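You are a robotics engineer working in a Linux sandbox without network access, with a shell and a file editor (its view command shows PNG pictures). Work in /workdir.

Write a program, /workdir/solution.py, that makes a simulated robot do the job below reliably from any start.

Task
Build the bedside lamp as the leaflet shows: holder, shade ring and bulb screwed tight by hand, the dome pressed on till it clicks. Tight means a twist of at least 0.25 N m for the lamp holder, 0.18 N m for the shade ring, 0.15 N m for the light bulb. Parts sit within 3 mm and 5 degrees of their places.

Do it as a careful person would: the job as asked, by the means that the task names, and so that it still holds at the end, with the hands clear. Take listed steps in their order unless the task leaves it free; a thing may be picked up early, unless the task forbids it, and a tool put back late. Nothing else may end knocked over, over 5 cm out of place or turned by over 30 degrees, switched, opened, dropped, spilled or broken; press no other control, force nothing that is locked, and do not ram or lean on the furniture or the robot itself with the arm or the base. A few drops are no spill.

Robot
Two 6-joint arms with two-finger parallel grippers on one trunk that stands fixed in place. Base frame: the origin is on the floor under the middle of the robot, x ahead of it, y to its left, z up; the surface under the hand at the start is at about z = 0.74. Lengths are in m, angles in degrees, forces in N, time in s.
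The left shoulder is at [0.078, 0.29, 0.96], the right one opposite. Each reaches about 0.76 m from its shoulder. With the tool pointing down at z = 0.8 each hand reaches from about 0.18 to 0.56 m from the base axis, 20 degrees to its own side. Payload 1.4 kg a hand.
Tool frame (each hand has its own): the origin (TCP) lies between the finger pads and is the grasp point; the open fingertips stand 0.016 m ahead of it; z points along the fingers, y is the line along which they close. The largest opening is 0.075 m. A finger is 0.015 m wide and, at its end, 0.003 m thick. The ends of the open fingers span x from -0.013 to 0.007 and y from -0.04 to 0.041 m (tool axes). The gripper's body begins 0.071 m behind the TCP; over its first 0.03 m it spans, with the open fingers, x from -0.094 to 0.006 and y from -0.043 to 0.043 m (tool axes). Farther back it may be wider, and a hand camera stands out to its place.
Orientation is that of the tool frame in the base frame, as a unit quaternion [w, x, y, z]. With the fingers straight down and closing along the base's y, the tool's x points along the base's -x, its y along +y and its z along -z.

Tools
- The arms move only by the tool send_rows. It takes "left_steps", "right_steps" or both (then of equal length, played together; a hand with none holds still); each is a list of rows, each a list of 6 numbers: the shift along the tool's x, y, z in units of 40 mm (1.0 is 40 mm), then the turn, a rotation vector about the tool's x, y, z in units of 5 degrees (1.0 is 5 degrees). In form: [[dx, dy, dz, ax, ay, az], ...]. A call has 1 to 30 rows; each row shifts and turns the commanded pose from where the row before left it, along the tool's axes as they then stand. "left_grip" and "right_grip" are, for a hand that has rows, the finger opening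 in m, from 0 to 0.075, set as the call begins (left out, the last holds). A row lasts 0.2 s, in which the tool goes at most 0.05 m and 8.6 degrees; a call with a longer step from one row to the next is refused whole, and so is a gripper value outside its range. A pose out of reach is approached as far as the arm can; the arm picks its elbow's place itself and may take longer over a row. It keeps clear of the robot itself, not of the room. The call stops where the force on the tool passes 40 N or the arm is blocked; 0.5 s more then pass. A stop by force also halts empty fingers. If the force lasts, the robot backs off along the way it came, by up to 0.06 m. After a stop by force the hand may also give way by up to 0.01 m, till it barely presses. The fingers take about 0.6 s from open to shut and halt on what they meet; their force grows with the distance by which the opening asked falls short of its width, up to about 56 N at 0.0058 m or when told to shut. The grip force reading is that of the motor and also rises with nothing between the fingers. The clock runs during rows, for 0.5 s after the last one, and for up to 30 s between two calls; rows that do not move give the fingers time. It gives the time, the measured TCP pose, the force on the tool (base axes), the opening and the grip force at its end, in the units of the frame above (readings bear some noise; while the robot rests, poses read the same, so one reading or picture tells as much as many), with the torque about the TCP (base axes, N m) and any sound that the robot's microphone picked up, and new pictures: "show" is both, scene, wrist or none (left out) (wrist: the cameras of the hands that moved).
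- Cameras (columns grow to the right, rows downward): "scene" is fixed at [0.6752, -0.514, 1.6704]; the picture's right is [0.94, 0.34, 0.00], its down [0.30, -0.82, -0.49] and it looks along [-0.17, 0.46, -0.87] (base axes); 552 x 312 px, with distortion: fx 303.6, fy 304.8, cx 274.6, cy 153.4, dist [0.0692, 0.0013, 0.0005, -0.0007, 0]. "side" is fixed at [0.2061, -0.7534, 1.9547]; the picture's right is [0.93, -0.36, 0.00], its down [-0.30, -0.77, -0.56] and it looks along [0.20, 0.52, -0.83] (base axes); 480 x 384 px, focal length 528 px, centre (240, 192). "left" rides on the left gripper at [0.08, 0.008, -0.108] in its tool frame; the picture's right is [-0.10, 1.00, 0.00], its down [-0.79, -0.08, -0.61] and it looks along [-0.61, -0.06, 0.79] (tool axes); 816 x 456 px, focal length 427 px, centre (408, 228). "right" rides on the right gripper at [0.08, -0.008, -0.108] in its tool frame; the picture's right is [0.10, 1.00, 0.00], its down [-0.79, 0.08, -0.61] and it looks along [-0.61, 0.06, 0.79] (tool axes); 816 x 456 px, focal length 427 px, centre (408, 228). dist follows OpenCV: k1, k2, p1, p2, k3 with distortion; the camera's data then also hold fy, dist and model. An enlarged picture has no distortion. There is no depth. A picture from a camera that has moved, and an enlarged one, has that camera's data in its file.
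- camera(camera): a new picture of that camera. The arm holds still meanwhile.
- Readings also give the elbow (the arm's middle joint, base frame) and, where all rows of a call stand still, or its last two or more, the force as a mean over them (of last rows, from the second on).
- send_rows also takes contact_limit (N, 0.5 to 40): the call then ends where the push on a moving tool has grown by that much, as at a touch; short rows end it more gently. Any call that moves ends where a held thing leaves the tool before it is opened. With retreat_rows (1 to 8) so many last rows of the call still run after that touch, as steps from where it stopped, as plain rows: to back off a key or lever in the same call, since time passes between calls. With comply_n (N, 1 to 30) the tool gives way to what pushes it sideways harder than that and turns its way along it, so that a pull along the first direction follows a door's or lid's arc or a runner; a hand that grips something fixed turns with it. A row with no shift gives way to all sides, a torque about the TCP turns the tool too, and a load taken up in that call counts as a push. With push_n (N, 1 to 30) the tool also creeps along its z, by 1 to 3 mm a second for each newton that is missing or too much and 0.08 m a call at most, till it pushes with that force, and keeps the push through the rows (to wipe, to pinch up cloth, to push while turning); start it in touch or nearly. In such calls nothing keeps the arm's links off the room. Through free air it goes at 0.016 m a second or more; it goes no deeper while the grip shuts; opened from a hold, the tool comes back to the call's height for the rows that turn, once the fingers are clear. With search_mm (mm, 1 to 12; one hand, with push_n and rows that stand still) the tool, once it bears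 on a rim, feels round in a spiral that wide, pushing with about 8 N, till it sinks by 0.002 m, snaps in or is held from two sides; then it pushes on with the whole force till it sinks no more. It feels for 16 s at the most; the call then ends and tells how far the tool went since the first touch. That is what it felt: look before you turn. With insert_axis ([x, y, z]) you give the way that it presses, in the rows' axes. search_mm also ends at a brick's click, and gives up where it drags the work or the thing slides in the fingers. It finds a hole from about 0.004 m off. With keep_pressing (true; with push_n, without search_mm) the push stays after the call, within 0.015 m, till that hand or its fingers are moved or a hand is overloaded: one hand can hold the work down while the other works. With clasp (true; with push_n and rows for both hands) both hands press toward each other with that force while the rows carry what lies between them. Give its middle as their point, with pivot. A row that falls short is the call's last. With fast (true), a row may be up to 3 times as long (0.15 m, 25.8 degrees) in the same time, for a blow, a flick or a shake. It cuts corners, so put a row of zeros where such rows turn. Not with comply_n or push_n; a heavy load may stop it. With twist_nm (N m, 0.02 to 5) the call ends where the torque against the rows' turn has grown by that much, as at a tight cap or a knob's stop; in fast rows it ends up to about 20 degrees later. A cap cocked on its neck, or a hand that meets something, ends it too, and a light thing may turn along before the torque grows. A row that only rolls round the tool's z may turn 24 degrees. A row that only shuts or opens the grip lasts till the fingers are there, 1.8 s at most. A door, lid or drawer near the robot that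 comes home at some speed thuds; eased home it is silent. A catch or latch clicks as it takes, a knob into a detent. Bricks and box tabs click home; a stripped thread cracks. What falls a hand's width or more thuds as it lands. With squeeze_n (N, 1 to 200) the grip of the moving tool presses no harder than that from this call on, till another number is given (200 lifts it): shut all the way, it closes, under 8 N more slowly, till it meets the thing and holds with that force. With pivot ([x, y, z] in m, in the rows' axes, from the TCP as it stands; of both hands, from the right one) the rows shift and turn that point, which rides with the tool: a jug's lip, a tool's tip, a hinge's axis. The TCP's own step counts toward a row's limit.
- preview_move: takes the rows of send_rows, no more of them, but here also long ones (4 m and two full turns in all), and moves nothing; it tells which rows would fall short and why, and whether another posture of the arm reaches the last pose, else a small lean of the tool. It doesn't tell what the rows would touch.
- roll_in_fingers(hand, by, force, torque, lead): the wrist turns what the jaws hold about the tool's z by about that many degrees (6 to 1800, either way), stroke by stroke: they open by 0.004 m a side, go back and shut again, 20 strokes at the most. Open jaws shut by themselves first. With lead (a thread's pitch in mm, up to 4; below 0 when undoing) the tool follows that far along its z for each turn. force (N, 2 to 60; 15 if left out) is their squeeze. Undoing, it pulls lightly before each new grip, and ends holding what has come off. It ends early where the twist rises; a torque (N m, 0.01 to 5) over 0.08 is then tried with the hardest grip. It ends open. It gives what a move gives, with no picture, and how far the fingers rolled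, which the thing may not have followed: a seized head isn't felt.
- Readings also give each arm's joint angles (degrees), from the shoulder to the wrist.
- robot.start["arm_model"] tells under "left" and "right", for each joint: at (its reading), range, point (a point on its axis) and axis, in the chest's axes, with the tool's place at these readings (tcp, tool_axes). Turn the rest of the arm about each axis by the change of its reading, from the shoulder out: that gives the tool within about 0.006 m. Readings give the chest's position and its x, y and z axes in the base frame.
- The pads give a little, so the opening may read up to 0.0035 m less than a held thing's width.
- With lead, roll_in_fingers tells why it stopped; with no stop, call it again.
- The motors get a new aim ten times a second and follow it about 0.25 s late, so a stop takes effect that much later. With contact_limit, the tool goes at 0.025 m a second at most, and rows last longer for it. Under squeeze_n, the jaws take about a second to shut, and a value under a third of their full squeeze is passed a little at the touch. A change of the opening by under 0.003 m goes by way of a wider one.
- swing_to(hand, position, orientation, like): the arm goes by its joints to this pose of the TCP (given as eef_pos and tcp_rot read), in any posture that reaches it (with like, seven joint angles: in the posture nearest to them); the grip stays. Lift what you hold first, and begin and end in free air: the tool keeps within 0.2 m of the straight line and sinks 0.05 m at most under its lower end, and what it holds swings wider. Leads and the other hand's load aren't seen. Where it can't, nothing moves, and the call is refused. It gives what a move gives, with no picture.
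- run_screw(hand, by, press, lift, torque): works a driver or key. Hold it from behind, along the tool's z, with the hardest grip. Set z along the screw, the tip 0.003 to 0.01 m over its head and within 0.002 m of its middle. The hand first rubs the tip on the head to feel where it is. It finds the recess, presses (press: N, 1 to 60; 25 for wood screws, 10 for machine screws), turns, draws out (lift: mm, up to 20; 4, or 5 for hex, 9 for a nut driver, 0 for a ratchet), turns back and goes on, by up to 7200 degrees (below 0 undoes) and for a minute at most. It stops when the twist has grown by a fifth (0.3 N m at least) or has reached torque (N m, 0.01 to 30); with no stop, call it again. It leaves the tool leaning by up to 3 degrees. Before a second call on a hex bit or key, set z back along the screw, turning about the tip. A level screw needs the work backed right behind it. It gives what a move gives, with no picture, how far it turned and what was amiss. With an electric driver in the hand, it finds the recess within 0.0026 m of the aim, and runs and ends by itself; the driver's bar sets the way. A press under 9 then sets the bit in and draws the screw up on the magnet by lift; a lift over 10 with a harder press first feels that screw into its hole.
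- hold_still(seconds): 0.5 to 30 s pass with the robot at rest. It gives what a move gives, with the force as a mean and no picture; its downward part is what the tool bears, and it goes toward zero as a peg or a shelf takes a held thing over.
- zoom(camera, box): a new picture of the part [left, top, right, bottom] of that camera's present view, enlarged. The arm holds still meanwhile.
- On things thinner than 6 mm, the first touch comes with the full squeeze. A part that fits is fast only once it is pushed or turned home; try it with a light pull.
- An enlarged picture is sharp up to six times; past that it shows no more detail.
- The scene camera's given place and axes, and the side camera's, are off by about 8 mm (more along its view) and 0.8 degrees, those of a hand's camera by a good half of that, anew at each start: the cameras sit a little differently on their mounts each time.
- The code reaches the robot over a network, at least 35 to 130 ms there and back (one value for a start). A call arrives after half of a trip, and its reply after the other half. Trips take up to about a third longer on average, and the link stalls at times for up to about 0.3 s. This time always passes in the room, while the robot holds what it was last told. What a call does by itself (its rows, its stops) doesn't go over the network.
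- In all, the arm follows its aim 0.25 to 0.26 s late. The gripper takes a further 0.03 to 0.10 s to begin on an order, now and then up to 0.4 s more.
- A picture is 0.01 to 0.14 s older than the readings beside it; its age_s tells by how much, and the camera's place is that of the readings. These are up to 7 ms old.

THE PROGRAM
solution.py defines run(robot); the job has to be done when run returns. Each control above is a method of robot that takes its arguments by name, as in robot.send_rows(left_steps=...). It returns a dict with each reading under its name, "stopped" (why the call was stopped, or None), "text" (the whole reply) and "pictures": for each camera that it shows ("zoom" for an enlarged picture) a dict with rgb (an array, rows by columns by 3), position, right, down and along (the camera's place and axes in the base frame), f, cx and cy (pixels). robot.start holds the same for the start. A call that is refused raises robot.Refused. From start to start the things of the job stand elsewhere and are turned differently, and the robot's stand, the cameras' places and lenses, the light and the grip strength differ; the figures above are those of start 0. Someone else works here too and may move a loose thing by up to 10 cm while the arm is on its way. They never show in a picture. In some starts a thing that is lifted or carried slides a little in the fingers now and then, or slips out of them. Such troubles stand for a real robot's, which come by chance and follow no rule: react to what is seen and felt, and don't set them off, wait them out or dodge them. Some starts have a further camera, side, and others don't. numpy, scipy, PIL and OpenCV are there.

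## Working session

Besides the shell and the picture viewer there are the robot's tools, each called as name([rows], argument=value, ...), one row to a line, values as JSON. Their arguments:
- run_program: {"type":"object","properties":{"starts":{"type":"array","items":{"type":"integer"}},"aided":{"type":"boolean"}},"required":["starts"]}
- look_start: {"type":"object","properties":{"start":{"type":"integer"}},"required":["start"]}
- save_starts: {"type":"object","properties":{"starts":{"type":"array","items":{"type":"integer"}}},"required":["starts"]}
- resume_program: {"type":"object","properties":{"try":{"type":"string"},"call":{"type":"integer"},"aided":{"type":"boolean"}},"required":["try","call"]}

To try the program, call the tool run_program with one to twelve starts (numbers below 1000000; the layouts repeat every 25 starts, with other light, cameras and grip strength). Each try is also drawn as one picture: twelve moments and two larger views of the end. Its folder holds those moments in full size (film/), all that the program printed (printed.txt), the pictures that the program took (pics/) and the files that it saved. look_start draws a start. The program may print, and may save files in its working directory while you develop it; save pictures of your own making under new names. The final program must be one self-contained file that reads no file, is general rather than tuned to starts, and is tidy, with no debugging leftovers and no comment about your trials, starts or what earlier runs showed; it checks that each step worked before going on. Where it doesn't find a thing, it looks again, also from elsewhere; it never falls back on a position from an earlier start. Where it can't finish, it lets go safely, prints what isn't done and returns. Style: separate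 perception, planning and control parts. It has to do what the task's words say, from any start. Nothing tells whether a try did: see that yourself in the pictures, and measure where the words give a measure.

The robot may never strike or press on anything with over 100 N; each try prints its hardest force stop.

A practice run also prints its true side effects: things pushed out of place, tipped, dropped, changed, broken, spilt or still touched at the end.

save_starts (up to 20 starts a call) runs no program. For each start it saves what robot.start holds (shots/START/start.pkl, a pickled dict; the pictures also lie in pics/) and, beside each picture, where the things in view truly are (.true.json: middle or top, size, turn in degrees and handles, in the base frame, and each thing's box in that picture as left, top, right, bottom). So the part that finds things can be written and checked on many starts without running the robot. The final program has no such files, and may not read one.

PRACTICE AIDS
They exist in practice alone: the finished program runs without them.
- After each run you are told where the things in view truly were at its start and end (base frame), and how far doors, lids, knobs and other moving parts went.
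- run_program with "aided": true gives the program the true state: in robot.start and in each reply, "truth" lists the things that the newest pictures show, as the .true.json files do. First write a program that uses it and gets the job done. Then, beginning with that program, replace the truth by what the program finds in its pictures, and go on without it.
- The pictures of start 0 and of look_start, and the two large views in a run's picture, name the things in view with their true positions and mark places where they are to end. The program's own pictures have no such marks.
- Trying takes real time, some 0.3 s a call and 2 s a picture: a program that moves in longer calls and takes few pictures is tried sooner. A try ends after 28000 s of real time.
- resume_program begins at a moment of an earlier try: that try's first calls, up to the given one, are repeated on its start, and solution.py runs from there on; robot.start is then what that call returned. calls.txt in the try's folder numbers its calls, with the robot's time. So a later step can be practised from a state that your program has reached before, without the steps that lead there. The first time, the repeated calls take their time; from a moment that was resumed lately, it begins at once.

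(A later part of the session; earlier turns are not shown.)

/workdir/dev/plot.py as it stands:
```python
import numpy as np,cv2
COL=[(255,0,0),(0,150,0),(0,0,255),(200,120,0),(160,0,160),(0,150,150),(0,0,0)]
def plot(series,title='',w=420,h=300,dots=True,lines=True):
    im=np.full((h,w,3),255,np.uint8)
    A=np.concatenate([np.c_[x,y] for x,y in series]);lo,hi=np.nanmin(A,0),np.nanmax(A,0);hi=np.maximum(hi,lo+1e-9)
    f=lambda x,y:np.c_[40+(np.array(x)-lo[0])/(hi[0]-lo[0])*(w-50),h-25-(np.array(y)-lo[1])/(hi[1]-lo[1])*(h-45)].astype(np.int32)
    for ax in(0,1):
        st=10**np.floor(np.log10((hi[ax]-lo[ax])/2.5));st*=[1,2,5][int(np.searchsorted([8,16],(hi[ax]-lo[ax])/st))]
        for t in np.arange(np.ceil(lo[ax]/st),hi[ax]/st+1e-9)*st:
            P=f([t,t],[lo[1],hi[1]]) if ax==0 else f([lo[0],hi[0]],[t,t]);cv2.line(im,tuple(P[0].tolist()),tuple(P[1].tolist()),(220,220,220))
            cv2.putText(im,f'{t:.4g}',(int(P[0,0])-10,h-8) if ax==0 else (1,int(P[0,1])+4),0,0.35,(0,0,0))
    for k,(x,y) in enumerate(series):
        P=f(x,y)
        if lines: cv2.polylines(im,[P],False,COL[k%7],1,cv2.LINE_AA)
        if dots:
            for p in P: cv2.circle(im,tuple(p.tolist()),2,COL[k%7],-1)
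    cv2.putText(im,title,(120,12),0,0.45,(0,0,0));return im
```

```bash
cd /workdir; for r in runs/04[012]_start*; do echo "== $r"; awk '/^MATE ring/{p=1} p&&/sunk|  down|  stroke|view obs/{print} /^REACH/{if(p) exit}' $r/log.txt | tail -4 | cut -c1-200; done
```

```text
== runs/040_start0
  sunk [-0.4  0.3 -3.4] t 1059.3 F [-3.3, -0.4, -0.1] M [0.07, 0.04, 0.01] gap 0.0494 
    view obs [-0.4 -0.  -3.4] sup 0.96 101 0.79 573 tilt [0.8 0.3] => [-0.4  0.2 -3.3] +- [0.2 0.2 0.1] true [-1.   1.  -3.6]
  down [0.9 0.2 4.2] t 1062.4 F [4.7, 1.2, -0.3] M [-0.03, 0.02, -0.05] gap 0.0494  ring [420. -42. 902.] tilt 0 yaw -121.0
  stroke 156 z 157.2 -6 -2 -1 -2 -1 3 -2 -3 -5 -5 [ 0.6 -0.9  0.1] t 1082.5 ring [419. -43. 897.] tilt 0 yaw 90.0
== runs/040_start1
  sunk [-0.9 -0.8 -1.6] t 1224.1 F [-0.8, -1.3, 3.1] M [0.0, -0.02, -0.01] gap 0.0501 
    view obs [-2.2 -1.1 -1.6] sup 0.9 83 0.61 544 tilt [1.1 0.5] => [-0.8 -1.3 -2.1] +- [0.2 0.2 0.2] true [-2.  -1.  -2.6]
  down [-1.1 -0.2 15.6] t 1227.3 F [1.9, 1.8, 4.4] M [-0.02, -0.01, -0.04] gap 0.0501  ring [373. 112. 910.] tilt 1 yaw 65.0
  stroke 96 z 158.6 -3 -3 -1 -4 -2 -4 [ 1.1 -1.3 -0.5] t 1241.3 ring [374. 113. 898.] tilt 0 yaw -24.0
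== runs/040_start2
  sunk [-0.5  0.5 -7.8] t 1108.8 F [-2.2, 3.9, -1.3] M [-0.03, 0.05, -0.01] gap 0.05 
    view obs [-0.4 -0.8 -7.7] sup 0.91 81 0.82 614 tilt [ 1.  -0.6] => [-0.2  0.5 -7.9] +- [0.3 0.2 0.2] true [-1.   0.  -8.6]
  down [0.3 0.4 0.2] t 1112.3 F [3.3, -4.3, 0.8] M [0.11, 0.16, -0.03] gap 0.0496  ring [403. -11. 898.] tilt 0 yaw -70.0
  stroke 156 z 158.2 0 3 1 -3 -5 -1 -2 2 -3 -4 [-0.4 -0.2 -1. ] t 1131.3 ring [403. -11. 897.] tilt 0 yaw 141.0
== runs/040_start3
  sunk [-0.6 -0.3 -4.8] t 996.0 F [-2.8, -0.5, 0.6] M [0.0, 0.06, -0.02] gap 0.0496 
    view obs [-2.4  0.  -5. ] sup 0.96 79 0.81 644 tilt [1.2 0.2] => [-0.8 -0.3 -5.3] +- [0.2 0.2 0.2] true [-1.   0.  -5.6]
  down [-0.  -0.2  0.1] t 998.9 F [5.1, 1.8, 1.5] M [-0.02, 0.18, 0.03] gap 0.05  ring [434. -64. 898.] tilt 0 yaw 18.0
  stroke 150 z 157.5 -1 -4 0 1 -5 3 -1 -3 -3 [ 1.5 -1.5 -0.3] t 1017.3 ring [434. -64. 897.] tilt 0 yaw -125.0
== runs/041_start10
  sunk [ 0.  -0.2 -3.9] t 1002.6 F [-1.9, -0.5, -0.7] M [0.04, -0.02, -0.02] gap 0.0496 
    view obs [-1.3  0.2 -3.7] sup 0.88 88 0.83 629 tilt [0.9 0.6] => [-0.1 -0.1 -3.9] +- [0.2 0.2 0.2] true [ 1.   1.  -4.6]
  down [-1.1 -0.8  1.1] t 1005.6 F [3.5, 2.2, 0.4] M [0.03, -0.05, -0.05] gap 0.0496  ring [427. -67. 898.] tilt 0 yaw -70.0
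  stroke 150 z 156.8 -3 -3 3 -5 4 -2 -1 -2 -4 [ 0.3 -1.8  0.5] t 1025.0 ring [427. -67. 897.] tilt 0 yaw 148.0
== runs/041_start11
== runs/041_start13
  sunk [-0.5 -0.1 -3.1] t 1326.7 F [-1.1, -1.0, 0.4] M [-0.01, 0.0, 0.01] gap 0.05 
    view obs [-1.9  0.  -3. ] sup 0.86 80 0.86 620 tilt [1.3 0.3] => [-0.4 -0.3 -3.4] +- [0.2 0.2 0.2] true [ 0.   0.  -4.6]
  down [-0.2  0.3  1.6] t 1329.5 F [4.8, 0.9, 1.4] M [-0.04, 0.11, 0.05] gap 0.05  ring [427. -56. 898.] tilt 0 yaw -13.0
  stroke 150 z 156.8 -1 1 -1 -2 0 -1 -5 -1 -6 [ 1.4 -1.1  0.7] t 1347.7 ring [427. -56. 897.] tilt 0 yaw -155.0
== runs/041_start17
== runs/041_start18
  sunk [-0.4 -0.2 -7.6] t 1063.7 F [-2.7, -1.9, -0.5] M [0.02, -0.01, -0.01] gap 0.0496 
    view obs [-0.6 -0.9 -7.6] sup 0.93 61 0.81 641 tilt [0.8 1. ] => [-0.2 -0.7 -7.8] +- [0.2 0.2 0.2] true [ 1.  -1.  -8.6]
  down [-0.1 -1.5  1. ] t 1067.0 F [5.3, 3.9, 0.6] M [-0.11, 0.19, 0.08] gap 0.0489  ring [400.  93. 898.] tilt 0 yaw 44.0
  stroke 96 z 157.0 1 1 0 -3 2 3 [ 0.4 -0.9  0.5] t 1080.0 ring [400.  93. 898.] tilt 0 yaw -45.0
== runs/041_start19
  sunk [-0.5  0.5 -4.9] t 1082.4 F [-1.7, -0.9, -0.4] M [0.0, 0.03, -0.01] gap 0.0497 
    view obs [-0.8 -0.2 -5.7] sup 0.94 116 0.8 581 tilt [1.4 0.7] => [-0.5  0.5 -5.2] +- [0.2 0.2 0.1] true [-1.   0.  -6.6]
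  down [0.5 0.1 0.8] t 1085.3 F [5.1, 2.0, 1.2] M [-0.19, 0.25, 0.01] gap 0.0497  ring [383. -96. 898.] tilt 0 yaw -11.0
  stroke 186 z 156.6 -3 -2 -5 -3 -6 3 -3 0 -3 0 -1 0 [ 0.9 -1.1  0.4] t 1107.5 ring [383. -96. 897.] tilt 0 yaw 171.0
== runs/041_start24
  sunk [-0.5 -0.6 -3.5] t 1011.9 F [-2.7, -1.7, -1.0] M [0.01, -0.02, -0.02] gap 0.0494 
    view obs [-0.1  0.1 -3.9] sup 0.94 112 0.67 639 tilt [2. 1.] => [-0.5 -0.5 -3.8] +- [0.2 0.2 0.1] true [ 0.   0.  -5.6]
  down [ 0.1 -0.5  1.3] t 1015.4 F [3.9, 2.1, 0.8] M [-0.11, 0.07, -0.02] gap 0.0496  ring [413. -98. 898.] tilt 0 yaw 78.0
  stroke 186 z 156.2 -3 0 0 -3 4 0 -1 -1 -1 -1 -4 -3 [ 0.8 -2.8 -0.4] t 1038.1 ring [413. -98. 897.] tilt 0 yaw -101.0
== runs/041_start4
  sunk [ 0.5  2.2 -2.3] t 1272.4 F [-4.4, -4.3, 3.7] M [-0.13, 0.0, -0.02] gap 0.0501 
    view obs [-0.4  2.8 -1.3] sup 0.76 97 0.78 564 tilt [1.6 0.7] => [ 0.9  2.  -2. ] +- [0.2 0.2 0.2] true [ 0.   3.  -2.6]
  down [ 1.7  2.  15.8] t 1276.0 F [2.3, 1.5, 7.3] M [-0.2, 0.2, -0.02] gap 0.0501  ring [446.  91. 913.] tilt 1 yaw 7.0
  stroke 54 z 158.1 1 3 -4 [2.6 0.2 4.3] t 1285.9 ring [446.  89. 895.] tilt 11 yaw -40.0
== runs/041_start5
  sunk [-0.3 -1.9 -5.8] t 1182.7 F [-3.7, -2.1, 0.0] M [0.0, -0.01, 0.03] gap 0.0495 
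    view obs [-0.7 -1.8 -5.1] sup 0.91 85 0.73 649 tilt [1.7 0.8] => [-0.2 -1.8 -5.4] +- [0.2 0.2 0.2] true [ 0.  -1.  -6.6]
  down [ 0.  -0.4  1.7] t 1185.8 F [5.6, 1.9, 1.3] M [-0.12, 0.06, 0.03] gap 0.0495  ring [437. -23. 898.] tilt 0 yaw 127.0
  stroke 156 z 156.8 -3 1 0 0 1 -6 -3 1 -1 -2 [ 0.9 -1.9  0.1] t 1206.0 ring [437. -23. 897.] tilt 0 yaw -24.0
== runs/041_start6
  sunk [-0.3 -0.1 -6.8] t 1068.4 F [-3.1, -2.4, -1.1] M [-0.01, 0.02, 0.01] gap 0.0495 
    view obs [-0.3 -0.2 -6.7] sup 0.83 78 0.76 636 tilt [ 0.6 -0.3] => [-0.4 -0.2 -6.6] +- [0.2 0.2 0.2] true [ 0.  -1.  -7.6]
  down [-0.3  0.1  2.7] t 1071.0 F [4.0, 4.0, 0.2] M [-0.01, 0.08, 0.0] gap 0.0495  ring [434.  80. 899.] tilt 0 yaw 131.0
  stroke 102 z 157.7 -1 -2 -5 -1 -2 -6 [-1.4  0.2  0.8] t 1084.2 ring [433.  80. 898.] tilt 0 yaw 37.0
== runs/041_start8
  sunk [ 0.3 -0.7 -3.3] t 1031.0 F [-1.5, -1.8, 1.3] M [-0.01, -0.01, 0.0] gap 0.0492 
    view obs [-1.6 -0.1 -4.2] sup 0.9 92 0.83 649 tilt [1.7 0.8] => [-0.2 -0.4 -4.1] +- [0.2 0.2 0.2] true [ 0.   0.  -5.6]
  down [-0.7 -0.2  0.8] t 1034.0 F [5.7, 0.9, 3.2] M [-0.02, 0.26, 0.04] gap 0.0492  ring [425. -35. 898.] tilt 0 yaw 26.0
  stroke 144 z 158.0 1 -4 2 -4 -2 0 -4 1 -1 [ 0.6 -1.1 -0. ] t 1052.0 ring [425. -35. 897.] tilt 0 yaw -109.0
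== runs/041_start9
== runs/042_start11
  sunk [-1.2  0.4 -1.6] t 1339.0 F [-3.3, -1.7, 2.4] M [-0.01, -0.06, -0.02] gap 0.05 
    view obs [-1.6 -0.  -1.4] sup 0.87 79 0.79 642 tilt [1.1 0.4] => [-0.9  0.2 -1.5] +- [0.2 0.2 0.2] true [-1.   0.  -1.6]
  down [-0.8  0.1 16.3] t 1342.1 F [2.1, 1.5, 6.9] M [-0.01, -0.02, 0.0] gap 0.05  ring [456. -72. 913.] tilt 1 yaw -51.0
  stroke 144 z 156.7 -2 -1 -5 -4 -3 -3 -2 -2 -2 [ 1.4 -0.8 -0.2] t 1359.9 ring [457. -72. 897.] tilt 0 yaw 172.0
== runs/042_start12
  sunk [-1.4  0.5 -4.8] t 1069.0 F [-2.2, -0.5, 0.7] M [0.03, 0.0, -0.03] gap 0.0499 
    view obs [-0.7  1.6 -4.9] sup 0.95 132 0.73 623 tilt [ 2.2 -0.1] => [-1.1  0.3 -5.3] +- [0.2 0.2 0.1] true [ 0.   1.  -6.6]
  down [-0.7 -0.2  1.5] t 1072.1 F [6.3, 0.9, 2.0] M [-0.02, 0.27, 0.02] gap 0.0499  ring [439. -74. 898.] tilt 0 yaw 156.0
  stroke 162 z 156.9 -5 -3 -2 -4 1 1 1 -4 0 -4 [ 1.2 -2.1  1. ] t 1092.1 ring [439. -73. 897.] tilt 0 yaw 2.0
== runs/042_start14
  sunk [-0.8  0.2 -1.4] t 1118.6 F [-3.8, -1.7, 2.9] M [-0.03, -0.07, -0.01] gap 0.0503 
    view obs [-1.5 -0.6 -1.3] sup 0.91 80 0.82 637 tilt [0.2 0.8] => [-0.8 -0.2 -1.4] +- [0.2 0.2 0.2] true [-1.   0.  -1.6]
  down [-1.4  0.4 16.7] t 1121.7 F [3.2, 1.3, 8.1] M [-0.2, -0.04, -0.07] gap 0.0503  ring [403.  35. 913.] tilt 1 yaw -72.0
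  stroke 138 z 157.4 4 -1 -1 -2 -1 1 -2 -4 2 [ 1.5 -2.   0.8] t 1138.7 ring [404.  35. 897.] tilt 0 yaw 156.0
== runs/042_start15
  sunk [ 0.6  0.5 -0.7] t 1060.7 F [-5.0, -5.9, 1.0] M [-0.06, -0.06, -0.04] gap 0.0503 
    view obs [-0.1  0.2 -1.7] sup 0.89 82 0.7 547 tilt [ 0.2 -0.1] => [ 0.1  0.3 -1.4] +- [0.2 0.2 0.2] true [-1.   0.  -1.6]
  down [ 0.7  1.2 16.7] t 1063.8 F [3.3, 0.9, 6.3] M [-0.07, 0.1, 0.03] gap 0.0503  ring [431. 124. 914.] tilt 1 yaw -70.0
  stroke 72 z 157.6 -1 0 0 4 0 [ 3.  -1.3 16.9] t 1075.0 ring [433. 122. 914.] tilt 1 yaw -136.0
== runs/042_start16
  sunk [-0.4  1.7 -1. ] t 1252.6 F [-2.7, -2.4, 2.4] M [-0.11, -0.01, -0.02] gap 0.0502 
    view obs [-0.5  1.5 -2. ] sup 0.89 83 0.73 555 tilt [ 0.9 -0.2] => [-0.8  1.7 -1.5] +- [0.2 0.2 0.2] true [-1.   2.  -2.6]
  down [-1.5  2.4 16.1] t 1255.5 F [2.6, 2.5, 7.6] M [-0.13, 0.13, -0.01] gap 0.0502  ring [433.  91. 914.] tilt 0 yaw -2.0
  stroke 102 z 157.9 1 2 -1 2 1 4 [ 3.1 -1.3 16.2] t 1268.8 ring [436.  89. 913.] tilt 1 yaw -97.0
== runs/042_start17
== runs/042_start20
  sunk [-1.5 -1.2 -3.6] t 1131.2 F [-2.0, -0.9, -0.8] M [0.03, 0.0, 0.0] gap 0.05 
    view obs [-0.8 -0.  -4.1] sup 0.91 122 0.81 603 tilt [1.3 1.2] => [-1.3 -1.1 -4.2] +- [0.2 0.2 0.2] true [-1.   0.  -5.6]
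  down [-0.2 -1.   1. ] t 1134.2 F [3.8, 1.6, 1.2] M [-0.11, 0.04, 0.02] gap 0.05  ring [ 356. -127.  898.] tilt 0 yaw -6.0
  stroke 180 z 156.4 -2 -2 -2 -3 1 1 -5 2 -2 -4 -8 [ 1.2 -3.   0.9] t 1156.0 ring [ 356. -127.  897.] tilt 0 yaw -177.0
== runs/042_start21
    view obs [-2.7 -2.3 23.1] sup 0.4 108 0.82 697 tilt [-0.4 26.2] => [-1.3 -4.1 25.6] +- [0.5 1.4 0.9] true [-1.   1.  16.4]
    view obs [-2.5 -2.3 23.9] sup 0.41 110 0.82 710 tilt [-0.8 26.1] => [-1.3 -4.1 25.6] +- [0.5 1.4 0.9] true [-1.   1.  16.4]
    view obs [-2.6 -2.8 24.4] sup 0.33 111 0.82 700 tilt [-0.6 26.3] => [-1.3 -4.1 25.6] +- [0.5 1.4 0.9] true [-1.   1.  16.4]
    view obs [-2.7 -1.4 24.4] sup 0.41 111 0.84 720 tilt [-1.2 26.2] => [-1.3 -4.1 25.6] +- [0.5 1.4 0.9] true [-1.   2.  17.4]
== runs/042_start24
  sunk [-1.6  0.9 -2.1] t 1214.8 F [-2.9, -1.9, 2.9] M [-0.08, -0.04, 0.0] gap 0.0496 
    view obs [-1.   2.  -0.9] sup 0.88 130 0.81 587 tilt [0.7 0.3] => [-1.4  0.6 -1.7] +- [0.2 0.2 0.1] true [-1.   1.  -2.6]
  down [-2.3  3.2  8. ] t 1217.9 F [0.7, -0.8, 8.0] M [-0.12, 0.08, -0.03] gap 0.0494  ring [428. -64. 895.] tilt 17 yaw 68.0
  stroke 24 z 157.1 17 26 [-1.4  2.3  5.1] t 1228.3 ring [428. -65. 894.] tilt 16 yaw 50.0
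== runs/042_start4
  sunk [-0.3 -0.2 -3.7] t 1388.2 F [-2.6, -2.1, -1.1] M [0.04, -0.02, 0.0] gap 0.0499 
    view obs [ 0.  -0.8 -3.7] sup 0.86 83 0.81 597 tilt [0.8 0.6] => [-0.2 -0.6 -3.8] +- [0.2 0.2 0.2] true [ 0.   0.  -4.6]
  down [-0.6 -0.9  1.2] t 1391.1 F [4.9, 4.7, 1.5] M [-0.1, 0.13, 0.1] gap 0.0499  ring [435.  71. 898.] tilt 0 yaw 25.0
  stroke 90 z 157.9 1 -1 0 1 -6 -2 [-0.8 -0.   1.1] t 1404.3 ring [435.  71. 898.] tilt 0 yaw -58.0
== runs/042_start7
  sunk [-0.6 -0.  -4. ] t 1043.0 F [-0.4, -0.4, 1.3] M [-0.04, 0.01, -0.04] gap 0.0491 
    view obs [-2.   0.2 -4.3] sup 0.91 85 0.77 572 tilt [1.3 0.7] => [-0.9 -0.  -4.4] +- [0.2 0.2 0.2] true [ 0.   0.  -5.6]
  down [-1.   0.3  1.1] t 1045.9 F [6.3, 2.7, 2.0] M [-0.18, 0.33, -0.01] gap 0.0491  ring [429.  44. 898.] tilt 0 yaw -46.0
  stroke 108 z 157.6 -2 -1 0 3 -4 -2 -3 [ 0.7 -0.8  0.2] t 1060.3 ring [429.  44. 898.] tilt 0 yaw -146.0
== runs/042_start9
  sunk [ 0.2 -0.2 -4.4] t 1173.6 F [-2.0, 0.3, 0.8] M [0.0, -0.01, 0.04] gap 0.0491 
    view obs [-1.3  0.3 -3.9] sup 0.94 78 0.81 641 tilt [1.5 0.3] => [ 0.  -0.4 -4.4] +- [0.2 0.2 0.2] true [ 0.   0.  -5.6]
  down [ 0.1 -0.3  1.3] t 1176.5 F [5.5, -1.7, 0.9] M [0.01, 0.17, 0.05] gap 0.0491  ring [ 485. -179.  898.] tilt 0 yaw -16.0
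  stroke 162 z 156.8 -1 -2 0 -1 -2 -1 -3 -4 -1 0 [ 0.5 -2.1  0.7] t 1196.2 ring [ 485. -179.  897.] tilt 0 yaw -170.0
```

```bash
cd /workdir; cat dev/harness.py; cat dev/load.py; cat build.sh; cat dev/exp.py; ls runs/042_start17 | head -80
```

```text
# dev only
import pickle, time, sys
sys.path.insert(0,'/workdir/dev')
np.set_printoptions(linewidth=200,suppress=True,precision=1)
NAMES={'lamp foot':'foot','foot cover':'cover','brass collar':'collar','wooden sleeve':'sleeve','green bead':'bead','dark spacer':'spacer','lamp holder':'holder','lamp shade':'shade','shade ring':'ring','light bulb':'bulb','opal dome':'dome','bulb stand':'stand'}
def true_things(truth):
    return [Thing(NAMES[t['name']],t['centre'][:2]+[t['foot_top_z'][0]]) for t in truth if t['name'] in NAMES]
def show(view,things,name=None,gamma=0.6,others=()):
    im=(255*(view.rgb/255)**gamma).astype(np.uint8)
    for t in things:
        P,N=view.outline(t,[o for o in list(things)+list(others) if o is not t],spacing=4)
        for u in view.project(P).round().astype(int): im[u[1],u[0]]=(255,0,0)
    if name: cv2.imwrite(name,im[...,::-1])
    return im
def short(h):
    r=h.reply;side=h.side
    return f"t {r['clock']} F {r[side+'_wrist_force']} M {r[side+'_wrist_torque']} gap {r[side+'_finger_gap']} "+(str(r['stopped'])[:80] if r['stopped'] else '')+' | '.join(l for l in r['text'].split('\n') if not l.startswith(('left_','right_','chest','clock','left joints','right joints','truth','stopped')))[:200]
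T0=time.time()
import os
LOGF=open('log.txt','w') if '/runs/' in os.getcwd() else sys.stdout
def log(*a): print(*[round(x,2) if isinstance(x,float) else x for x in a],flush=True,file=LOGF)
SN=[0]
def snap(view,things,tag):
    SN[0]+=1;cv2.imwrite(f'v{SN[0]:03d}_{tag}.jpg',show(view,things)[...,::-1],[cv2.IMWRITE_JPEG_QUALITY,92])
    if KEEP:
        import copy;v=copy.copy(view);v.image=None;dump((v,things),f'v{SN[0]:03d}_{tag}.pkl')
KEEP=True
def true_offset(job,step):
    T=true_things(job.robot.last.get('truth',[]));F=[t for t in T if t.name=='foot'] or [t for t in true_things(job.robot.known.values()) if t.name=='foot']
    A=[t for t in T if t.name==step.name]
    if not F or not A: return None
    m=F[0].at(step.mouth);return min((a.at(step.tip)-m for a in A),key=length)*1000
def tru(r,*names):
    return '; '.join(f"{NAMES.get(t['name'])} {np.array(t['centre'][:2]+[t['foot_top_z'][0]])*1000} tilt {t['tilt']} yaw {t['yaw']}" for t in r.get('truth',[]) if NAMES.get(t['name']) in names)
class Counting:
    def __init__(s,robot,n=0): s.r=robot;s.n=n;s.start=robot.start;s.Refused=robot.Refused;s.last=robot.start;s.known={t['name']:t for t in robot.start.get('truth',[])};s.spent={};s.q={}
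    def __getattr__(s,k):
        f=getattr(s.r,k)
        def g(*a,**kw):
            s.n+=1;t=time.time();r=f(*a,**kw);s.spent[k]=s.spent.get(k,0)+np.array([1,time.time()-t])
            odd=' | '.join(l for l in r['text'].split('\n') if l and not l.startswith(('left_','right_','chest','clock','left joints','right joints','truth','stops so far','picture','left camera','right camera')))
            if r['stopped']: odd+=str(r['stopped'])
            if odd and k=='send_rows': log('  TEXT',r['clock'],odd[:500])
            if k=='send_rows':
                for sd in SIDES:
                    q=np.array(r[sd+'_joint angles'])
                    if sd+'_steps' not in kw and sd in s.q and np.abs(q-s.q[sd]).max()>0.15: log('  CREEP',sd,q-s.q[sd])
                    s.q[sd]=q
            if r.get('truth'): s.last=r;s.known.update({t['name']:t for t in r['truth']})
            return r
        return g
def dump(obj,name):
    import types
    m=sys.modules.setdefault(Thing.__module__,types.ModuleType('m'));m.__dict__.update({k:v for k,v in globals().items() if isinstance(v,type)})
    class P(pickle.Pickler):
        def persistent_id(s,o): return 'robot' if isinstance(o,Counting) else ('S'+[k for k in SHAPES if SHAPES[k] is o][0]) if isinstance(o,Shape) and o in SHAPES.values() else None
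    P(open(name,'wb')).dump(obj)
def undump(name,robot):
    class U(pickle.Unpickler):
        def persistent_load(s,p): return robot if p=='robot' else SHAPES[p[1:]]
        def find_class(s,m,n): return globals()[n] if n in globals() and not m.startswith(('numpy','scipy')) else super().find_class(m,n)
    return U(open(name,'rb')).load()
def T(job,*names):
    job.robot.camera(camera='scene');return tru(job.robot.last,*names)
def first_look_dev(job):
    tiles=[job.robot.zoom(camera='scene',box=[x,y,x+212,y+120])['pictures']['zoom'] for y in (0,96,192) for x in (0,170,340)]
    pickle.dump((tiles,job.robot.start.get('truth')),open('tiles.pkl','wb'))
    return true_things(job.robot.start['truth'])
KD=[]
def kd(hand):
    KD.append(np.concatenate([hand.joints,hand.aim,hand.force,hand.torque,[hand.side=='left']]));np.save('kd.npy',KD)
VERBOSE=False
def TT(job,*names):
    return T(job,*names) if job.robot.start.get('truth') else ''
def stock_errors(job):
    Ts=true_things(job.robot.known.values()) if 0 else true_things(job.robot.start.get('truth') or [])
    if not Ts: return ' '.join('%s%s'%(t.name,t.position*1000) for t in job.things())
    return ' '.join('%s%s'%(t.name,min((t.position-u.position for u in Ts if u.name==t.name),key=length,default=t.position)*1000) for t in job.things())
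NT=[0]
def on_trouble(job,step,trouble):
    import traceback
    NT[0]+=1;log('TROUBLE',step.name,trouble,'t',job.hands[0].reply['clock'],job.hands[1].reply['clock'],[f.name+':'+str(f.lineno) for f in traceback.extract_tb(trouble.__traceback__)]);dump(job,f'job{NT[0]}.pkl')
    if NT[0]>=MAXT: raise SystemExit('too many troubles')
MAXT=7
import glob
for f in sorted(glob.glob('/workdir/src/*.py'))+['/workdir/dev/harness.py']: exec(compile(open(f).read(),f,'exec'))
from mont import mont
from plot import plot
from truth import truth
#!/bin/bash
cd /workdir
if [ "$1" = final ]; then cat src/*.py | grep -v "#dev$" > solution.py; else cat src/*.py dev/harness.py ${@:-dev/exp.py} > solution.py; fi
python -c "exec(open('/workdir/solution.py').read())"
real_run=run
def run(robot):
    robot=Counting(robot)
    try: real_run(robot)
    except SystemExit as e: print(e)
    finally: log('real',time.time()-T0,'cpu',time.process_time(),robot.spent)
calls.txt
film
film.png
job1.pkl
job2.pkl
job3.pkl
job4.pkl
job5.pkl
job6.pkl
log.txt
pics
printed.txt
solution.py
v001_scene.jpg
v001_scene.pkl
v002_stock.jpg
v002_stock.pkl
v003_stock.jpg
v003_stock.pkl
v004_stock.jpg
v004_stock.pkl
v005_stock.jpg
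v005_stock.pkl
v006_stock.jpg
v006_stock.pkl
v007_stock.jpg
v007_stock.pkl
v008_stock.jpg
v008_stock.pkl
v009_stock.jpg
v009_stock.pkl
v010_stock.jpg
v010_stock.pkl
v011_stock.jpg
v011_stock.pkl
v012_stock.jpg
v012_stock.pkl
v013_stock.jpg
v013_stock.pkl
v014_stock.jpg
v014_stock.pkl
v015_foot_near.jpg
v015_foot_near.pkl
v016_stock.jpg
v016_stock.pkl
v017_stock.jpg
v017_stock.pkl
v018_stock.jpg
v018_stock.pkl
v019_stock.jpg
v019_stock.pkl
v020_stock.jpg
v020_stock.pkl
v021_stock.jpg
v021_stock.pkl
v022_stock.jpg
v022_stock.pkl
v023_stock.jpg
v023_stock.pkl
v024_stock.jpg
v024_stock.pkl
v025_stock.jpg
v025_stock.pkl
v026_stock.jpg
v026_stock.pkl
v027_stock.jpg
v027_stock.pkl
v028_stock.jpg
v028_stock.pkl
v029_cover_near.jpg
v029_cover_near.pkl
v030_cover_near.jpg
v030_cover_near.pkl
v031_cover_own.jpg
v031_cover_own.pkl
v032_cover_obs.jpg
v032_cover_obs.pkl
v033_cover_obs.jpg
v033_cover_obs.pkl
v034_cover_own.jpg
```

```bash
cd /workdir; for r in runs/04[012]_start*; do echo -n "$r: "; awk '/^MATE/{if(n)printf "%s:%d ",n,c; n=$2; c=0} /  sunk/{c++} END{printf "%s:%d\n",n,c}' $r/log.txt; done; echo; grep -h "^TROUBLE" runs/042_start*/log.txt | cut -c1-200 | grep -v "no bead\|no ring\|ring is not where"
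```

```text
runs/040_start0: cover:1 collar:1 sleeve:1 bead:1 collar:1 spacer:1 holder:2 shade:1 ring:1 bulb:1 dome:1
runs/040_start1: cover:1 collar:2 sleeve:1 bead:1 collar:1 spacer:1 holder:1 shade:1 ring:1 bulb:1 dome:1
runs/040_start2: cover:1 collar:1 sleeve:1 bead:1 collar:1 spacer:1 holder:1 shade:1 ring:1 bulb:1 dome:1
runs/040_start3: cover:1 collar:1 sleeve:1 bead:1 collar:1 spacer:1 holder:1 shade:1 ring:1 bulb:1 dome:1
runs/041_start10: cover:1 collar:1 sleeve:1 bead:1 collar:1 spacer:1 holder:1 shade:1 ring:1 bulb:1 dome:1
runs/041_start11: cover:1 collar:1 sleeve:0 sleeve:0 sleeve:0 sleeve:0
runs/041_start13: cover:1 collar:2 sleeve:1 bead:1 collar:1 spacer:1 holder:1 shade:1 ring:1 bulb:1 dome:1
runs/041_start17: cover:1 collar:3 collar:1 collar:2 collar:3
runs/041_start18: cover:1 collar:1 sleeve:1 bead:1 collar:1 spacer:1 holder:1 shade:1 ring:1 bulb:1 dome:1
runs/041_start19: cover:1 collar:1 sleeve:1 bead:1 collar:1 spacer:3 holder:1 shade:1 ring:1 bulb:1 dome:1
runs/041_start24: cover:1 collar:1 sleeve:1 bead:1 collar:1 spacer:1 holder:1 shade:1 ring:1
runs/041_start4: cover:1 collar:1 sleeve:1 bead:1 collar:1 spacer:1 holder:1 shade:1 ring:1 bulb:1
runs/041_start5: cover:0 cover:1 collar:1 sleeve:1 bead:1 collar:1 spacer:2 holder:1 shade:1 ring:1 bulb:1 dome:1
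runs/041_start6: cover:1 collar:1 sleeve:1 bead:1 collar:1 spacer:2 holder:1 shade:1 ring:1 bulb:1 dome:1
runs/041_start8: cover:1 collar:1 sleeve:1 bead:1 collar:1 spacer:1 holder:1 shade:1 ring:1 bulb:1 dome:1
runs/041_start9: cover:1
runs/042_start11: cover:2 collar:2 sleeve:1 bead:1 collar:1 spacer:1 holder:2 shade:1 ring:1 bulb:1 dome:1
runs/042_start12: cover:1 collar:1 sleeve:1 bead:2 collar:1 spacer:1 holder:1 shade:1 ring:1 bulb:1 dome:1
runs/042_start14: cover:1 collar:1 sleeve:1 bead:1 collar:1 spacer:1 holder:1 shade:2 ring:1 bulb:1 dome:1
runs/042_start15: cover:0 cover:1 collar:1 sleeve:1 bead:1 collar:1 spacer:1 holder:1 shade:1 ring:1
runs/042_start16: cover:2 collar:1 sleeve:1 bead:1 collar:1 spacer:2 holder:1 shade:1 ring:1
runs/042_start17: cover:1 collar:1 sleeve:1
runs/042_start20: cover:1 collar:1 sleeve:1 bead:1 collar:1 spacer:1 holder:1 shade:1 ring:1 bulb:1 dome:1
runs/042_start21: cover:1 collar:1 sleeve:1 bead:1 collar:1 spacer:1 holder:2 shade:1 ring:0 ring:1 bulb:1 dome:1
runs/042_start24: cover:1 collar:1 sleeve:1 bead:3 collar:1 spacer:1 holder:2 shade:1 ring:1 bulb:1 dome:1
runs/042_start4: cover:3 collar:1 sleeve:1 bead:0 bead:1 collar:1 spacer:1 holder:1 shade:1 ring:1 bulb:1 dome:1
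runs/042_start7: cover:1 collar:1 sleeve:1 bead:1 collar:1 spacer:1 holder:1 shade:1 ring:1 bulb:1 dome:1
runs/042_start9: cover:1 collar:1 sleeve:1 bead:1 collar:1 spacer:1 holder:1 shade:1 ring:1 bulb:1 dome:1

TROUBLE bead the left arm was stopped on its way t 518.3 456.6 ['build:2152', 'perform:2102', 'lead_in:1970', 'goto:1742']
TROUBLE dome the fingers missed the dome t 1353.2 1580.9 ['build:2152', 'perform:2101', 'pick:1802', 'lift:1818', 'take:1794']
TROUBLE cover the foot is not where it was t 123.8 86.3 ['build:2152', 'perform:2100', 'bring_near:1866', 'drag:1894', 'reach_for:1771', 'refit:1702']
TROUBLE cover the right arm was stopped on its way t 170.6 178.8 ['build:2152', 'perform:2102', 'lead_in:1973', 'gauge:1951', 'watch:1943', 'goto:1742']
TROUBLE spacer the spacer is not where it was t 534.0 528.9 ['build:2152', 'perform:2101', 'pick:1802', 'lift:1816', 'reach_for:1771', 'refit:1702']
TROUBLE spacer the spacer is not where it was t 605.8 623.4 ['build:2152', 'perform:2101', 'pick:1802', 'lift:1816', 'reach_for:1771', 'refit:1702']
TROUBLE ring the right arm was stopped on its way t 1385.8 1415.6 ['build:2152', 'perform:2101', 'pick:1802', 'lift:1816', 'reach_for:1767', 'goto:1742']
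TROUBLE cover the foot is not where it was t 118.6 82.3 ['build:2152', 'perform:2100', 'bring_near:1866', 'drag:1894', 'reach_for:1771', 'refit:1702']
TROUBLE collar the collar is not where it was t 289.3 284.0 ['build:2152', 'perform:2101', 'pick:1802', 'lift:1816', 'reach_for:1771', 'refit:1702']
TROUBLE cover the cover is not in the fingers t 192.2 166.2 ['build:2152', 'perform:2101', 'pick:1802', 'lift:1826', 'check_grip:1708']
TROUBLE ring the lamp is not seen under the ring t 1226.6 1212.5 ['build:2152', 'perform:2102', 'lead_in:1973', 'gauge:1958']
TROUBLE ring the ring cannot be brought to the lamp t 1282.8 1284.7 ['build:2152', 'perform:2102', 'lead_in:1969']
TROUBLE collar the collar is not where it was t 519.4 511.1 ['build:2152', 'perform:2101', 'pick:1802', 'lift:1816', 'reach_for:1774', 'close_in:1778', 'refit:1702']
TROUBLE bead the lamp is not seen under the bead t 503.3 514.3 ['build:2152', 'perform:2102', 'lead_in:1973', 'gauge:1958']
TROUBLE bead the left arm was stopped on its way t 582.1 568.0 ['build:2152', 'perform:2102', 'lead_in:1970', 'goto:1742']
TROUBLE collar the collar is not in the fingers t 449.8 473.5 ['build:2152', 'perform:2101', 'pick:1802', 'lift:1826', 'check_grip:1708']
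```

```bash
cd /workdir; sed -n 1,300p src/b_see.py
```

```text
# ======================================================================================
# Perception
# ======================================================================================

class Rig:
    """An arm and its hand camera, with the errors that have been learnt about them.

    A posture is a pair of rows: the joint readings, and how far each joint's play is taken up (-1 to 1).
    The errors are the joints' offsets, play and flex under gravity, and a shift and a turn each of the base and the camera's mount.
    """

    OFFSETS, PLAY, FLEX, BASE, MOUNT = (slice(first, first + 6) for first in range(0, 30, 6))

    def __init__(self, start, side):
        self.side = side
        self.chain = Chain(start["arm_model"][side], start["chest position"], start["chest axes"])
        tcp, tool = self.chain.pose(self.chain.measured(start, side))
        picture = start["pictures"][side]
        self.eye = (picture["position"] - tcp) @ tool
        self.eye_axes = tool.T @ picture_axes(picture)
        units = np.array([DEG] * 18 + [MM] * 3 + [DEG] * 3 + [MM] * 3 + [DEG] * 3)
        self.expected = units * np.ravel([(0, 0.3, 0, 0, 0, 0), (-0.18, -0.09, -0.02, -0.05, -0.08, -0.08), (0, 1.2, 0.2, 3.3, 4.7, 0),
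                                          (0, 0, -2, 0, -0.9, 0), (0, 0, 0, 0, 0, 0)])
        self.spread = units * np.ravel([(0.5, 0.4, 0.4, 4, 4, 4), (0.02,) * 6, (0.01, 0.3, 0.5, 1, 1.3, 0.01),
                                        (15, 8, 5, 0.25, 0.4, 0.01), (4, 4, 4, 0.4, 0.4, 0.4)])
        self.errors = self.expected.copy()

    @property
    def base(self):
        return self.chain.points[0] + self.errors[self.BASE][:3]

    def bend(self, links, errors):
        """How far the hand's weight bends each joint."""
        tcp, _, points, axes = self.chain.frames(links)
        return (np.cross(UP, (points[..., 5:, :] + tcp[..., None, :]) / 2 - points) * axes).sum(-1) * errors[self.FLEX]

    def frames(self, joints, errors=None):
        """Like Chain.frames, for joint readings, in the room."""
        errors = self.errors if errors is None else errors
        links, lean = joints + errors[self.OFFSETS], turn(errors[self.BASE][3:])
        tcp, tool, points, axes = self.chain.frames(links + self.bend(links, errors))
        shift = self.chain.points[0] + errors[self.BASE][:3] - lean @ self.chain.points[0]
        return tcp @ lean.T + shift, lean @ tool, points @ lean.T + shift, axes @ lean.T

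    def tool(self, posture, errors=None):
        errors = self.errors if errors is None else errors
        return self.frames(posture[..., 0, :] + posture[..., 1, :] * errors[self.PLAY], errors)[:2]

    def camera(self, posture, errors=None):
        errors = self.errors if errors is None else errors
        position, rotation = self.tool(posture, errors)
        rotation = rotation @ turn(errors[self.MOUNT][3:])
        return position + rotation @ (self.eye + errors[self.MOUNT][:3]), rotation @ self.eye_axes

    def solve(self, position, rotation, seed=None):
        """Joint readings that put the tool at a pose, and their least distance from a joint limit (below 0: out of reach)."""
        offsets, lean = self.errors[self.OFFSETS], turn(self.errors[self.BASE][3:])
        links, reached = self.chain.solve((position - self.base) @ lean + self.chain.points[0], lean.T @ rotation, None if seed is None else seed + offsets)
        joints = links - self.bend(links, self.errors) - offsets
        room = np.minimum(joints - self.chain.limits[0], self.chain.limits[1] - joints).min(-1)
        return joints, np.where(reached, room, -1.0)


def picture_axes(picture):
    return turn(turn_vector(np.stack([picture["right"], picture["down"], picture["along"]], 1)))


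def sample(image, pixels):
    pixels = pixels.astype(np.float32)
    return cv2.remap(image, pixels[..., 0], pixels[..., 1], cv2.INTER_LINEAR, borderMode=cv2.BORDER_REPLICATE)


class View:
    """A picture with its camera. A hand camera's view also knows the arm's posture and the fingers' opening."""

    def __init__(self, picture, rig=None, posture=None, opening=None):
        self.rgb, self.focal = picture["rgb"], picture["f"]
        self.centre = np.array([picture["cx"], picture["cy"]]) - 0.5
        if "dist" in picture:
            lens = np.array([[self.focal, 0, self.centre[0]], [0, picture["fy"], self.centre[1]], [0, 0, 1]])
            ideal = np.array([[self.focal, 0, self.centre[0]], [0, self.focal, self.centre[1]], [0, 0, 1]])
            self.rgb = cv2.undistort(self.rgb, lens, np.array(picture["dist"]), None, ideal)
        self.image = cv2.GaussianBlur(self.rgb.astype(np.float32), (0, 0), 0.7) + 12
        self.size = np.array(self.rgb.shape[1::-1])
        self.position, self.axes = np.array(picture["position"], float), picture_axes(picture)
        self.rig, self.posture, self.opening, self.blinds = rig, posture, opening, []
        self.refresh()

    def refresh(self):
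        """Takes over the rig's latest calibration."""
        if self.rig:
            self.position, self.axes = self.rig.camera(self.posture)
            self.tool = self.rig.tool(self.posture)
            self.blinds = [Gripper(self.tool, self.opening, 0.8 * MM, [RACKS])]

    def local(self, points):
        return (points - self.position) @ self.axes

    def project(self, points):
        local = self.local(points)
        return local[..., :2] / np.maximum(local[..., 2:], 1e-3) * self.focal + self.centre

    def shows(self, points, others=()):
        """Which points lie in the picture and behind neither the fingers nor the other things."""
        pixels = self.project(points)
        seen = (pixels > 2).all(1) & (pixels < self.size - 3).all(1) & (self.local(points)[:, 2] > 0.02)
        for other in [*self.blinds, *others]:
            if seen.any():
                seen[seen] = ~other.hides(points[seen], self.position)
        return seen

    def across(self, normals):
        return unit((normals @ self.axes)[:, :2])

    def outline(self, thing, others=(), spacing=3.0):
        """Points on the edges that a thing would show, and the edges' normals in the picture."""
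        axes = thing.axes
        points, normals = thing.shape.edges((self.position - thing.position) @ axes)
        points, normals = points @ axes.T + thing.position, normals @ axes.T
        kept = np.unique((self.project(points) // spacing) @ [1, 5000], return_index=True)[1]
        kept = kept[self.shows(points[kept], others)]
        return points[kept], self.across(normals[kept])

    def leverage(self, points, normals):
        """How far each edge moves in the picture, along its normal, for a shift of its point."""
        local = self.local(points)
        slope = -(normals * local[:, :2]).sum(1, keepdims=True) / local[:, 2:]
        return np.hstack([normals, slope]) * self.focal / local[:, 2:] @ self.axes.T

    def contrast(self, points, normals, reach):
        """Slope of the picture, and its brightness, at each whole pixel from -reach to reach along the normals."""
        line = self.project(points)[:, None] + np.arange(-reach - 1, reach + 2)[:, None] * normals[:, None]
        total = sum(sample(self.image, line + aside * normals[:, None, ::-1] * [-1, 1]) for aside in (-1, 0, 1))
        return length(total[:, 2:] - total[:, :-2]) / 2, total[:, 1:-1].mean(2)

    def seek(self, points, normals, reach):
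        """Offset in pixels of the likeliest edge near each point, and how much to trust it (0 to 1)."""
        reach = int(np.ceil(reach)) + 1
        slope, brightness = self.contrast(points, normals, reach)
        strength, offsets = (slope / brightness)[:, 1:-1], np.arange(1 - reach, reach)
        crest = (slope[:, 1:-1] >= slope[:, :-2]) & (slope[:, 1:-1] >= slope[:, 2:])
        merit = crest * np.minimum(strength, 0.08 + 0.1 * strength) * np.exp(-2 * (offsets / reach) ** 2)
        best, fine, _ = peaks(slope, merit)
        return offsets[best] + fine, np.clip(strength[np.arange(len(best)), best] / 0.04, 0, 1) ** 2 * (merit.max(1) > 0)


def peaks(slope, merit):
    """For each row: the inner column of the highest merit, the slope's crest relative to it, and the slope there."""
    best = merit.argmax(1)
    before, peak, after = (slope[np.arange(len(best)), best + k] for k in range(3))
    return best, np.clip(0.5 * (before - after) / np.minimum(before - 2 * peak + after, -1e-6), -0.5, 0.5), peak


def robust_step(jacobian, offsets, trust, scale, prior, pull):
    """Least-squares step that discounts outliers; prior is a precision, pull the step that it wants."""
    step = np.zeros(len(prior))
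    for _ in range(6):
        weight = trust / (1 + ((offsets - jacobian @ step) / scale) ** 2) ** 2
        information = jacobian.T @ (jacobian * weight[:, None])
        step = np.linalg.solve(information + prior, jacobian.T @ (weight * offsets) + prior @ pull)
    return step, information


class Fit:
    """Things that move as one, fitted to the edges in a view.

    spread tells how far they may be from where they are thought to be (x, y, z), and tilt how far they may lean.
    point is where the first thing's axis is found at the pivot's height, and covariance how sure that is.
    support is the share of the outline that was found, out of count points.
    """

    def __init__(self, view, things, spread, others=(), tilt=1e-5, pivot=None):
        self.view, self.things, self.others = view, list(things), list(others)
        self.pivot = things[0].shape.height / 2 if pivot is None else pivot
        self.support, self.count = 0.0, 0
        spread = np.concatenate([np.broadcast_to(spread, 3), [tilt] * 3])
        prior, self.covariance = np.diag(spread ** -2), np.diag(spread[:3] ** 2)
        start, upright = self.point, self.thing.axis
        if not self.trace():
            return
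        self.shift(np.concatenate([self.search(spread[:3]), np.zeros(3)]))
        sway = np.clip(2 * tilt * things[0].shape.radius * view.focal / length(start - view.position), 4, 14)
        for reach, afresh in ((sway, True), (0.7 * sway, False), (0.5 * sway, False), (2, True), (2, False)):
            if afresh and not self.trace():
                return
            lever = view.leverage(self.points, self.normals)
            jacobian = np.hstack([lever, np.cross(self.points - self.point, lever)])
            offsets, trust = view.seek(self.points, self.normals, reach)
            pull = np.concatenate([start - self.point, np.cross(self.thing.axis, upright)])
            step, information = robust_step(jacobian, offsets, trust, max(0.3 * reach, 0.7), prior, pull)
            self.shift(step)
        self.count, self.covariance = len(offsets), np.linalg.inv(information + prior)[:3, :3]
        self.support = np.mean((np.abs(offsets - jacobian @ step) < 1) & (trust > 0.2))

    @property
    def thing(self):
        return self.things[0]

    @property
    def point(self):
        return self.thing.at(self.pivot)

    def trace(self):
        outlines = [self.view.outline(thing, [t for t in self.things if t is not thing] + self.others) for thing in self.things]
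        self.points, self.normals = (np.concatenate(column) for column in zip(*outlines))
        return len(self.points) >= 8

    def shift(self, step):
        pivot, rotation = self.point, turn(step[3:])
        self.points = pivot + step[:3] + (self.points - pivot) @ rotation.T
        self.things = [t.moved(pivot + step[:3] + rotation @ (t.position - pivot), rotation @ t.axis) for t in self.things]

    def search(self, spread):
        """The shift, out to three spreads, that lays most of the outline on edges."""
        lever = self.view.leverage(self.points, self.normals) * spread
        ways = np.linalg.svd(lever, full_matrices=False)[2]
        pixels = np.abs(lever @ ways.T).max(0)
        fineness = max(1.5, pixels.max() / 6)
        steps = grid(*[np.arange(-count, count + 1) * fineness / size for size in pixels + 1e-6 for count in [int(3 * size / fineness)]])
        steps = steps[length(steps) < 3.01]
        reach = int(3 * length(pixels)) + 2
        strength = np.minimum(np.divide(*self.view.contrast(self.points, self.normals, reach)), 0.08)
        strength = cv2.GaussianBlur(strength, (0, 0), 0.6 * fineness, sigmaY=0.01)
        merit = strength[np.arange(len(lever)), np.rint(steps @ ways @ lever.T).astype(int) + reach].mean(1)
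        return steps[(merit * (1 - 0.02 * length(steps) ** 2)).argmax()] @ ways * spread


def fit_in_hand(view, load, others, pivot=None):
    """Fits a part in its own hand's view; it may have slid, or swung about the line between the fingers."""
    best = Fit(view, [load], 0.8 * MM, others, 2 * DEG, pivot)
    tcp, tool = view.tool
    for swing in (0, 8, -8, 16, -16, 26, -26):
        if best.support > 0.66:
            break
        rotation = turn(tool[:, 1] * swing * DEG)
        fit = Fit(view, [load.moved(tcp + rotation @ (load.position - tcp), rotation @ load.axis)], 3.5 * MM, others, 4 * DEG, pivot)
        best = fit if fit.support > best.support + 0.04 else best
    return best


class Estimate:
    """A place that is known ever better as sightings of it come in."""

    def __init__(self, point, spread):
        self.point, self.covariance = point, np.eye(3) * spread ** 2

    def blur(self, spread):
        self.covariance = self.covariance + np.eye(3) * spread ** 2

    def sight(self, origin, first, second):
        """Takes in that the place lies from the origin as the second fit's point lies from the first's."""
        ray = unit(first.point - first.view.position)
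        noise = first.covariance + second.covariance + np.eye(3) * (0.2 * MM) ** 2 + np.outer(ray, ray) * (2 * MM) ** 2
        gain = self.covariance @ np.linalg.inv(self.covariance + noise)
        self.point = self.point + gain @ (origin + second.point - first.point - self.point)
        self.covariance = self.covariance - gain @ self.covariance

    @property
    def doubt(self):
        """The level direction in which the place is least sure, as long as the spread there."""
        variances, ways = np.linalg.eigh(self.covariance[:2, :2])
        return np.append(ways[:, 1], 0) * np.sqrt(variances[1])


def find_fingers(rig, views):
    """Learns how the hand camera sits on its mount from the dark outline of the open fingers."""
    image = np.median([view.image.mean(2) for view in views], 0).astype(np.float32)
    counts = (14, 12, 3, 2, 6, 6, 6, 6)
    sides = np.repeat(np.diff(FINGER_OUTLINE, axis=0), counts, 0)
    shares = np.concatenate([(np.arange(count) + 0.5) / count for count in counts])[:, None]
    finger = np.repeat(FINGER_OUTLINE[:-1], counts, 0) + shares * sides + [0, OPEN / 2, 0]
    points, sides = np.vstack([finger, finger * [1, -1, 1]]), np.vstack([sides, sides * [-1, 1, -1]])

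    def project(points, mount):
        local = (points @ turn(mount[..., 3:]) - rig.eye - mount[..., None, :3]) @ rig.eye_axes
        return local[..., :2] / local[..., 2:] * views[0].focal + views[0].centre

    def outward(mount):
        return unit(project(points + 0.01 * sides, mount) - project(points, mount))[:, ::-1] * [-1, 1]

    mounts = np.pad(grid(*[np.arange(-16, 17, 1.25) * MM] * 3), ((0, 0), (0, 3)))
    smooth, pixels, normals = cv2.GaussianBlur(np.log(image), (0, 0), 1.5), project(points, mounts), 2.5 * outward(np.zeros(6))
    mount = mounts[np.clip(sample(smooth, pixels + normals) - sample(smooth, pixels - normals), -0.1, 0.25).sum(1).argmax()]
    prior = np.diag(np.repeat([8 * MM, 0.6 * DEG], 3) ** -2)
    for reach in (5, 4, 3, 2, 2):
        pixels, normals, offsets = project(points, mount), outward(mount), np.arange(-reach - 2, reach + 3)
        profile = sample(image, pixels[:, None] + offsets[:, None] * normals[:, None])
        slope = (profile[:, 2:] - profile[:, :-2]) / 2
        best, fine, height = peaks(slope, slope[:, 1:-1] * np.exp(-0.5 * (offsets[2:-2] / reach) ** 2))
        found, trust = offsets[2:-2][best] + fine, np.clip(height / profile.mean(1) / 0.04, 0, 1) ** 2 * (pixels[:, 1] < 395)
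        jacobian = ((project(points, mount + np.eye(6) * 1e-6) - pixels) * normals).sum(2).T / 1e-6
        mount = mount + robust_step(jacobian, found, trust, 0.3 * reach, prior, -mount)[0]
    rig.errors[Rig.MOUNT] = rig.expected[Rig.MOUNT] = mount
    rig.spread[Rig.MOUNT] = np.repeat([0.35 * MM, 0.15 * DEG], 3)


def edge_maps(view, blur):
    """How much of an edge there is round each pixel, for each of eight directions of its normal."""
```

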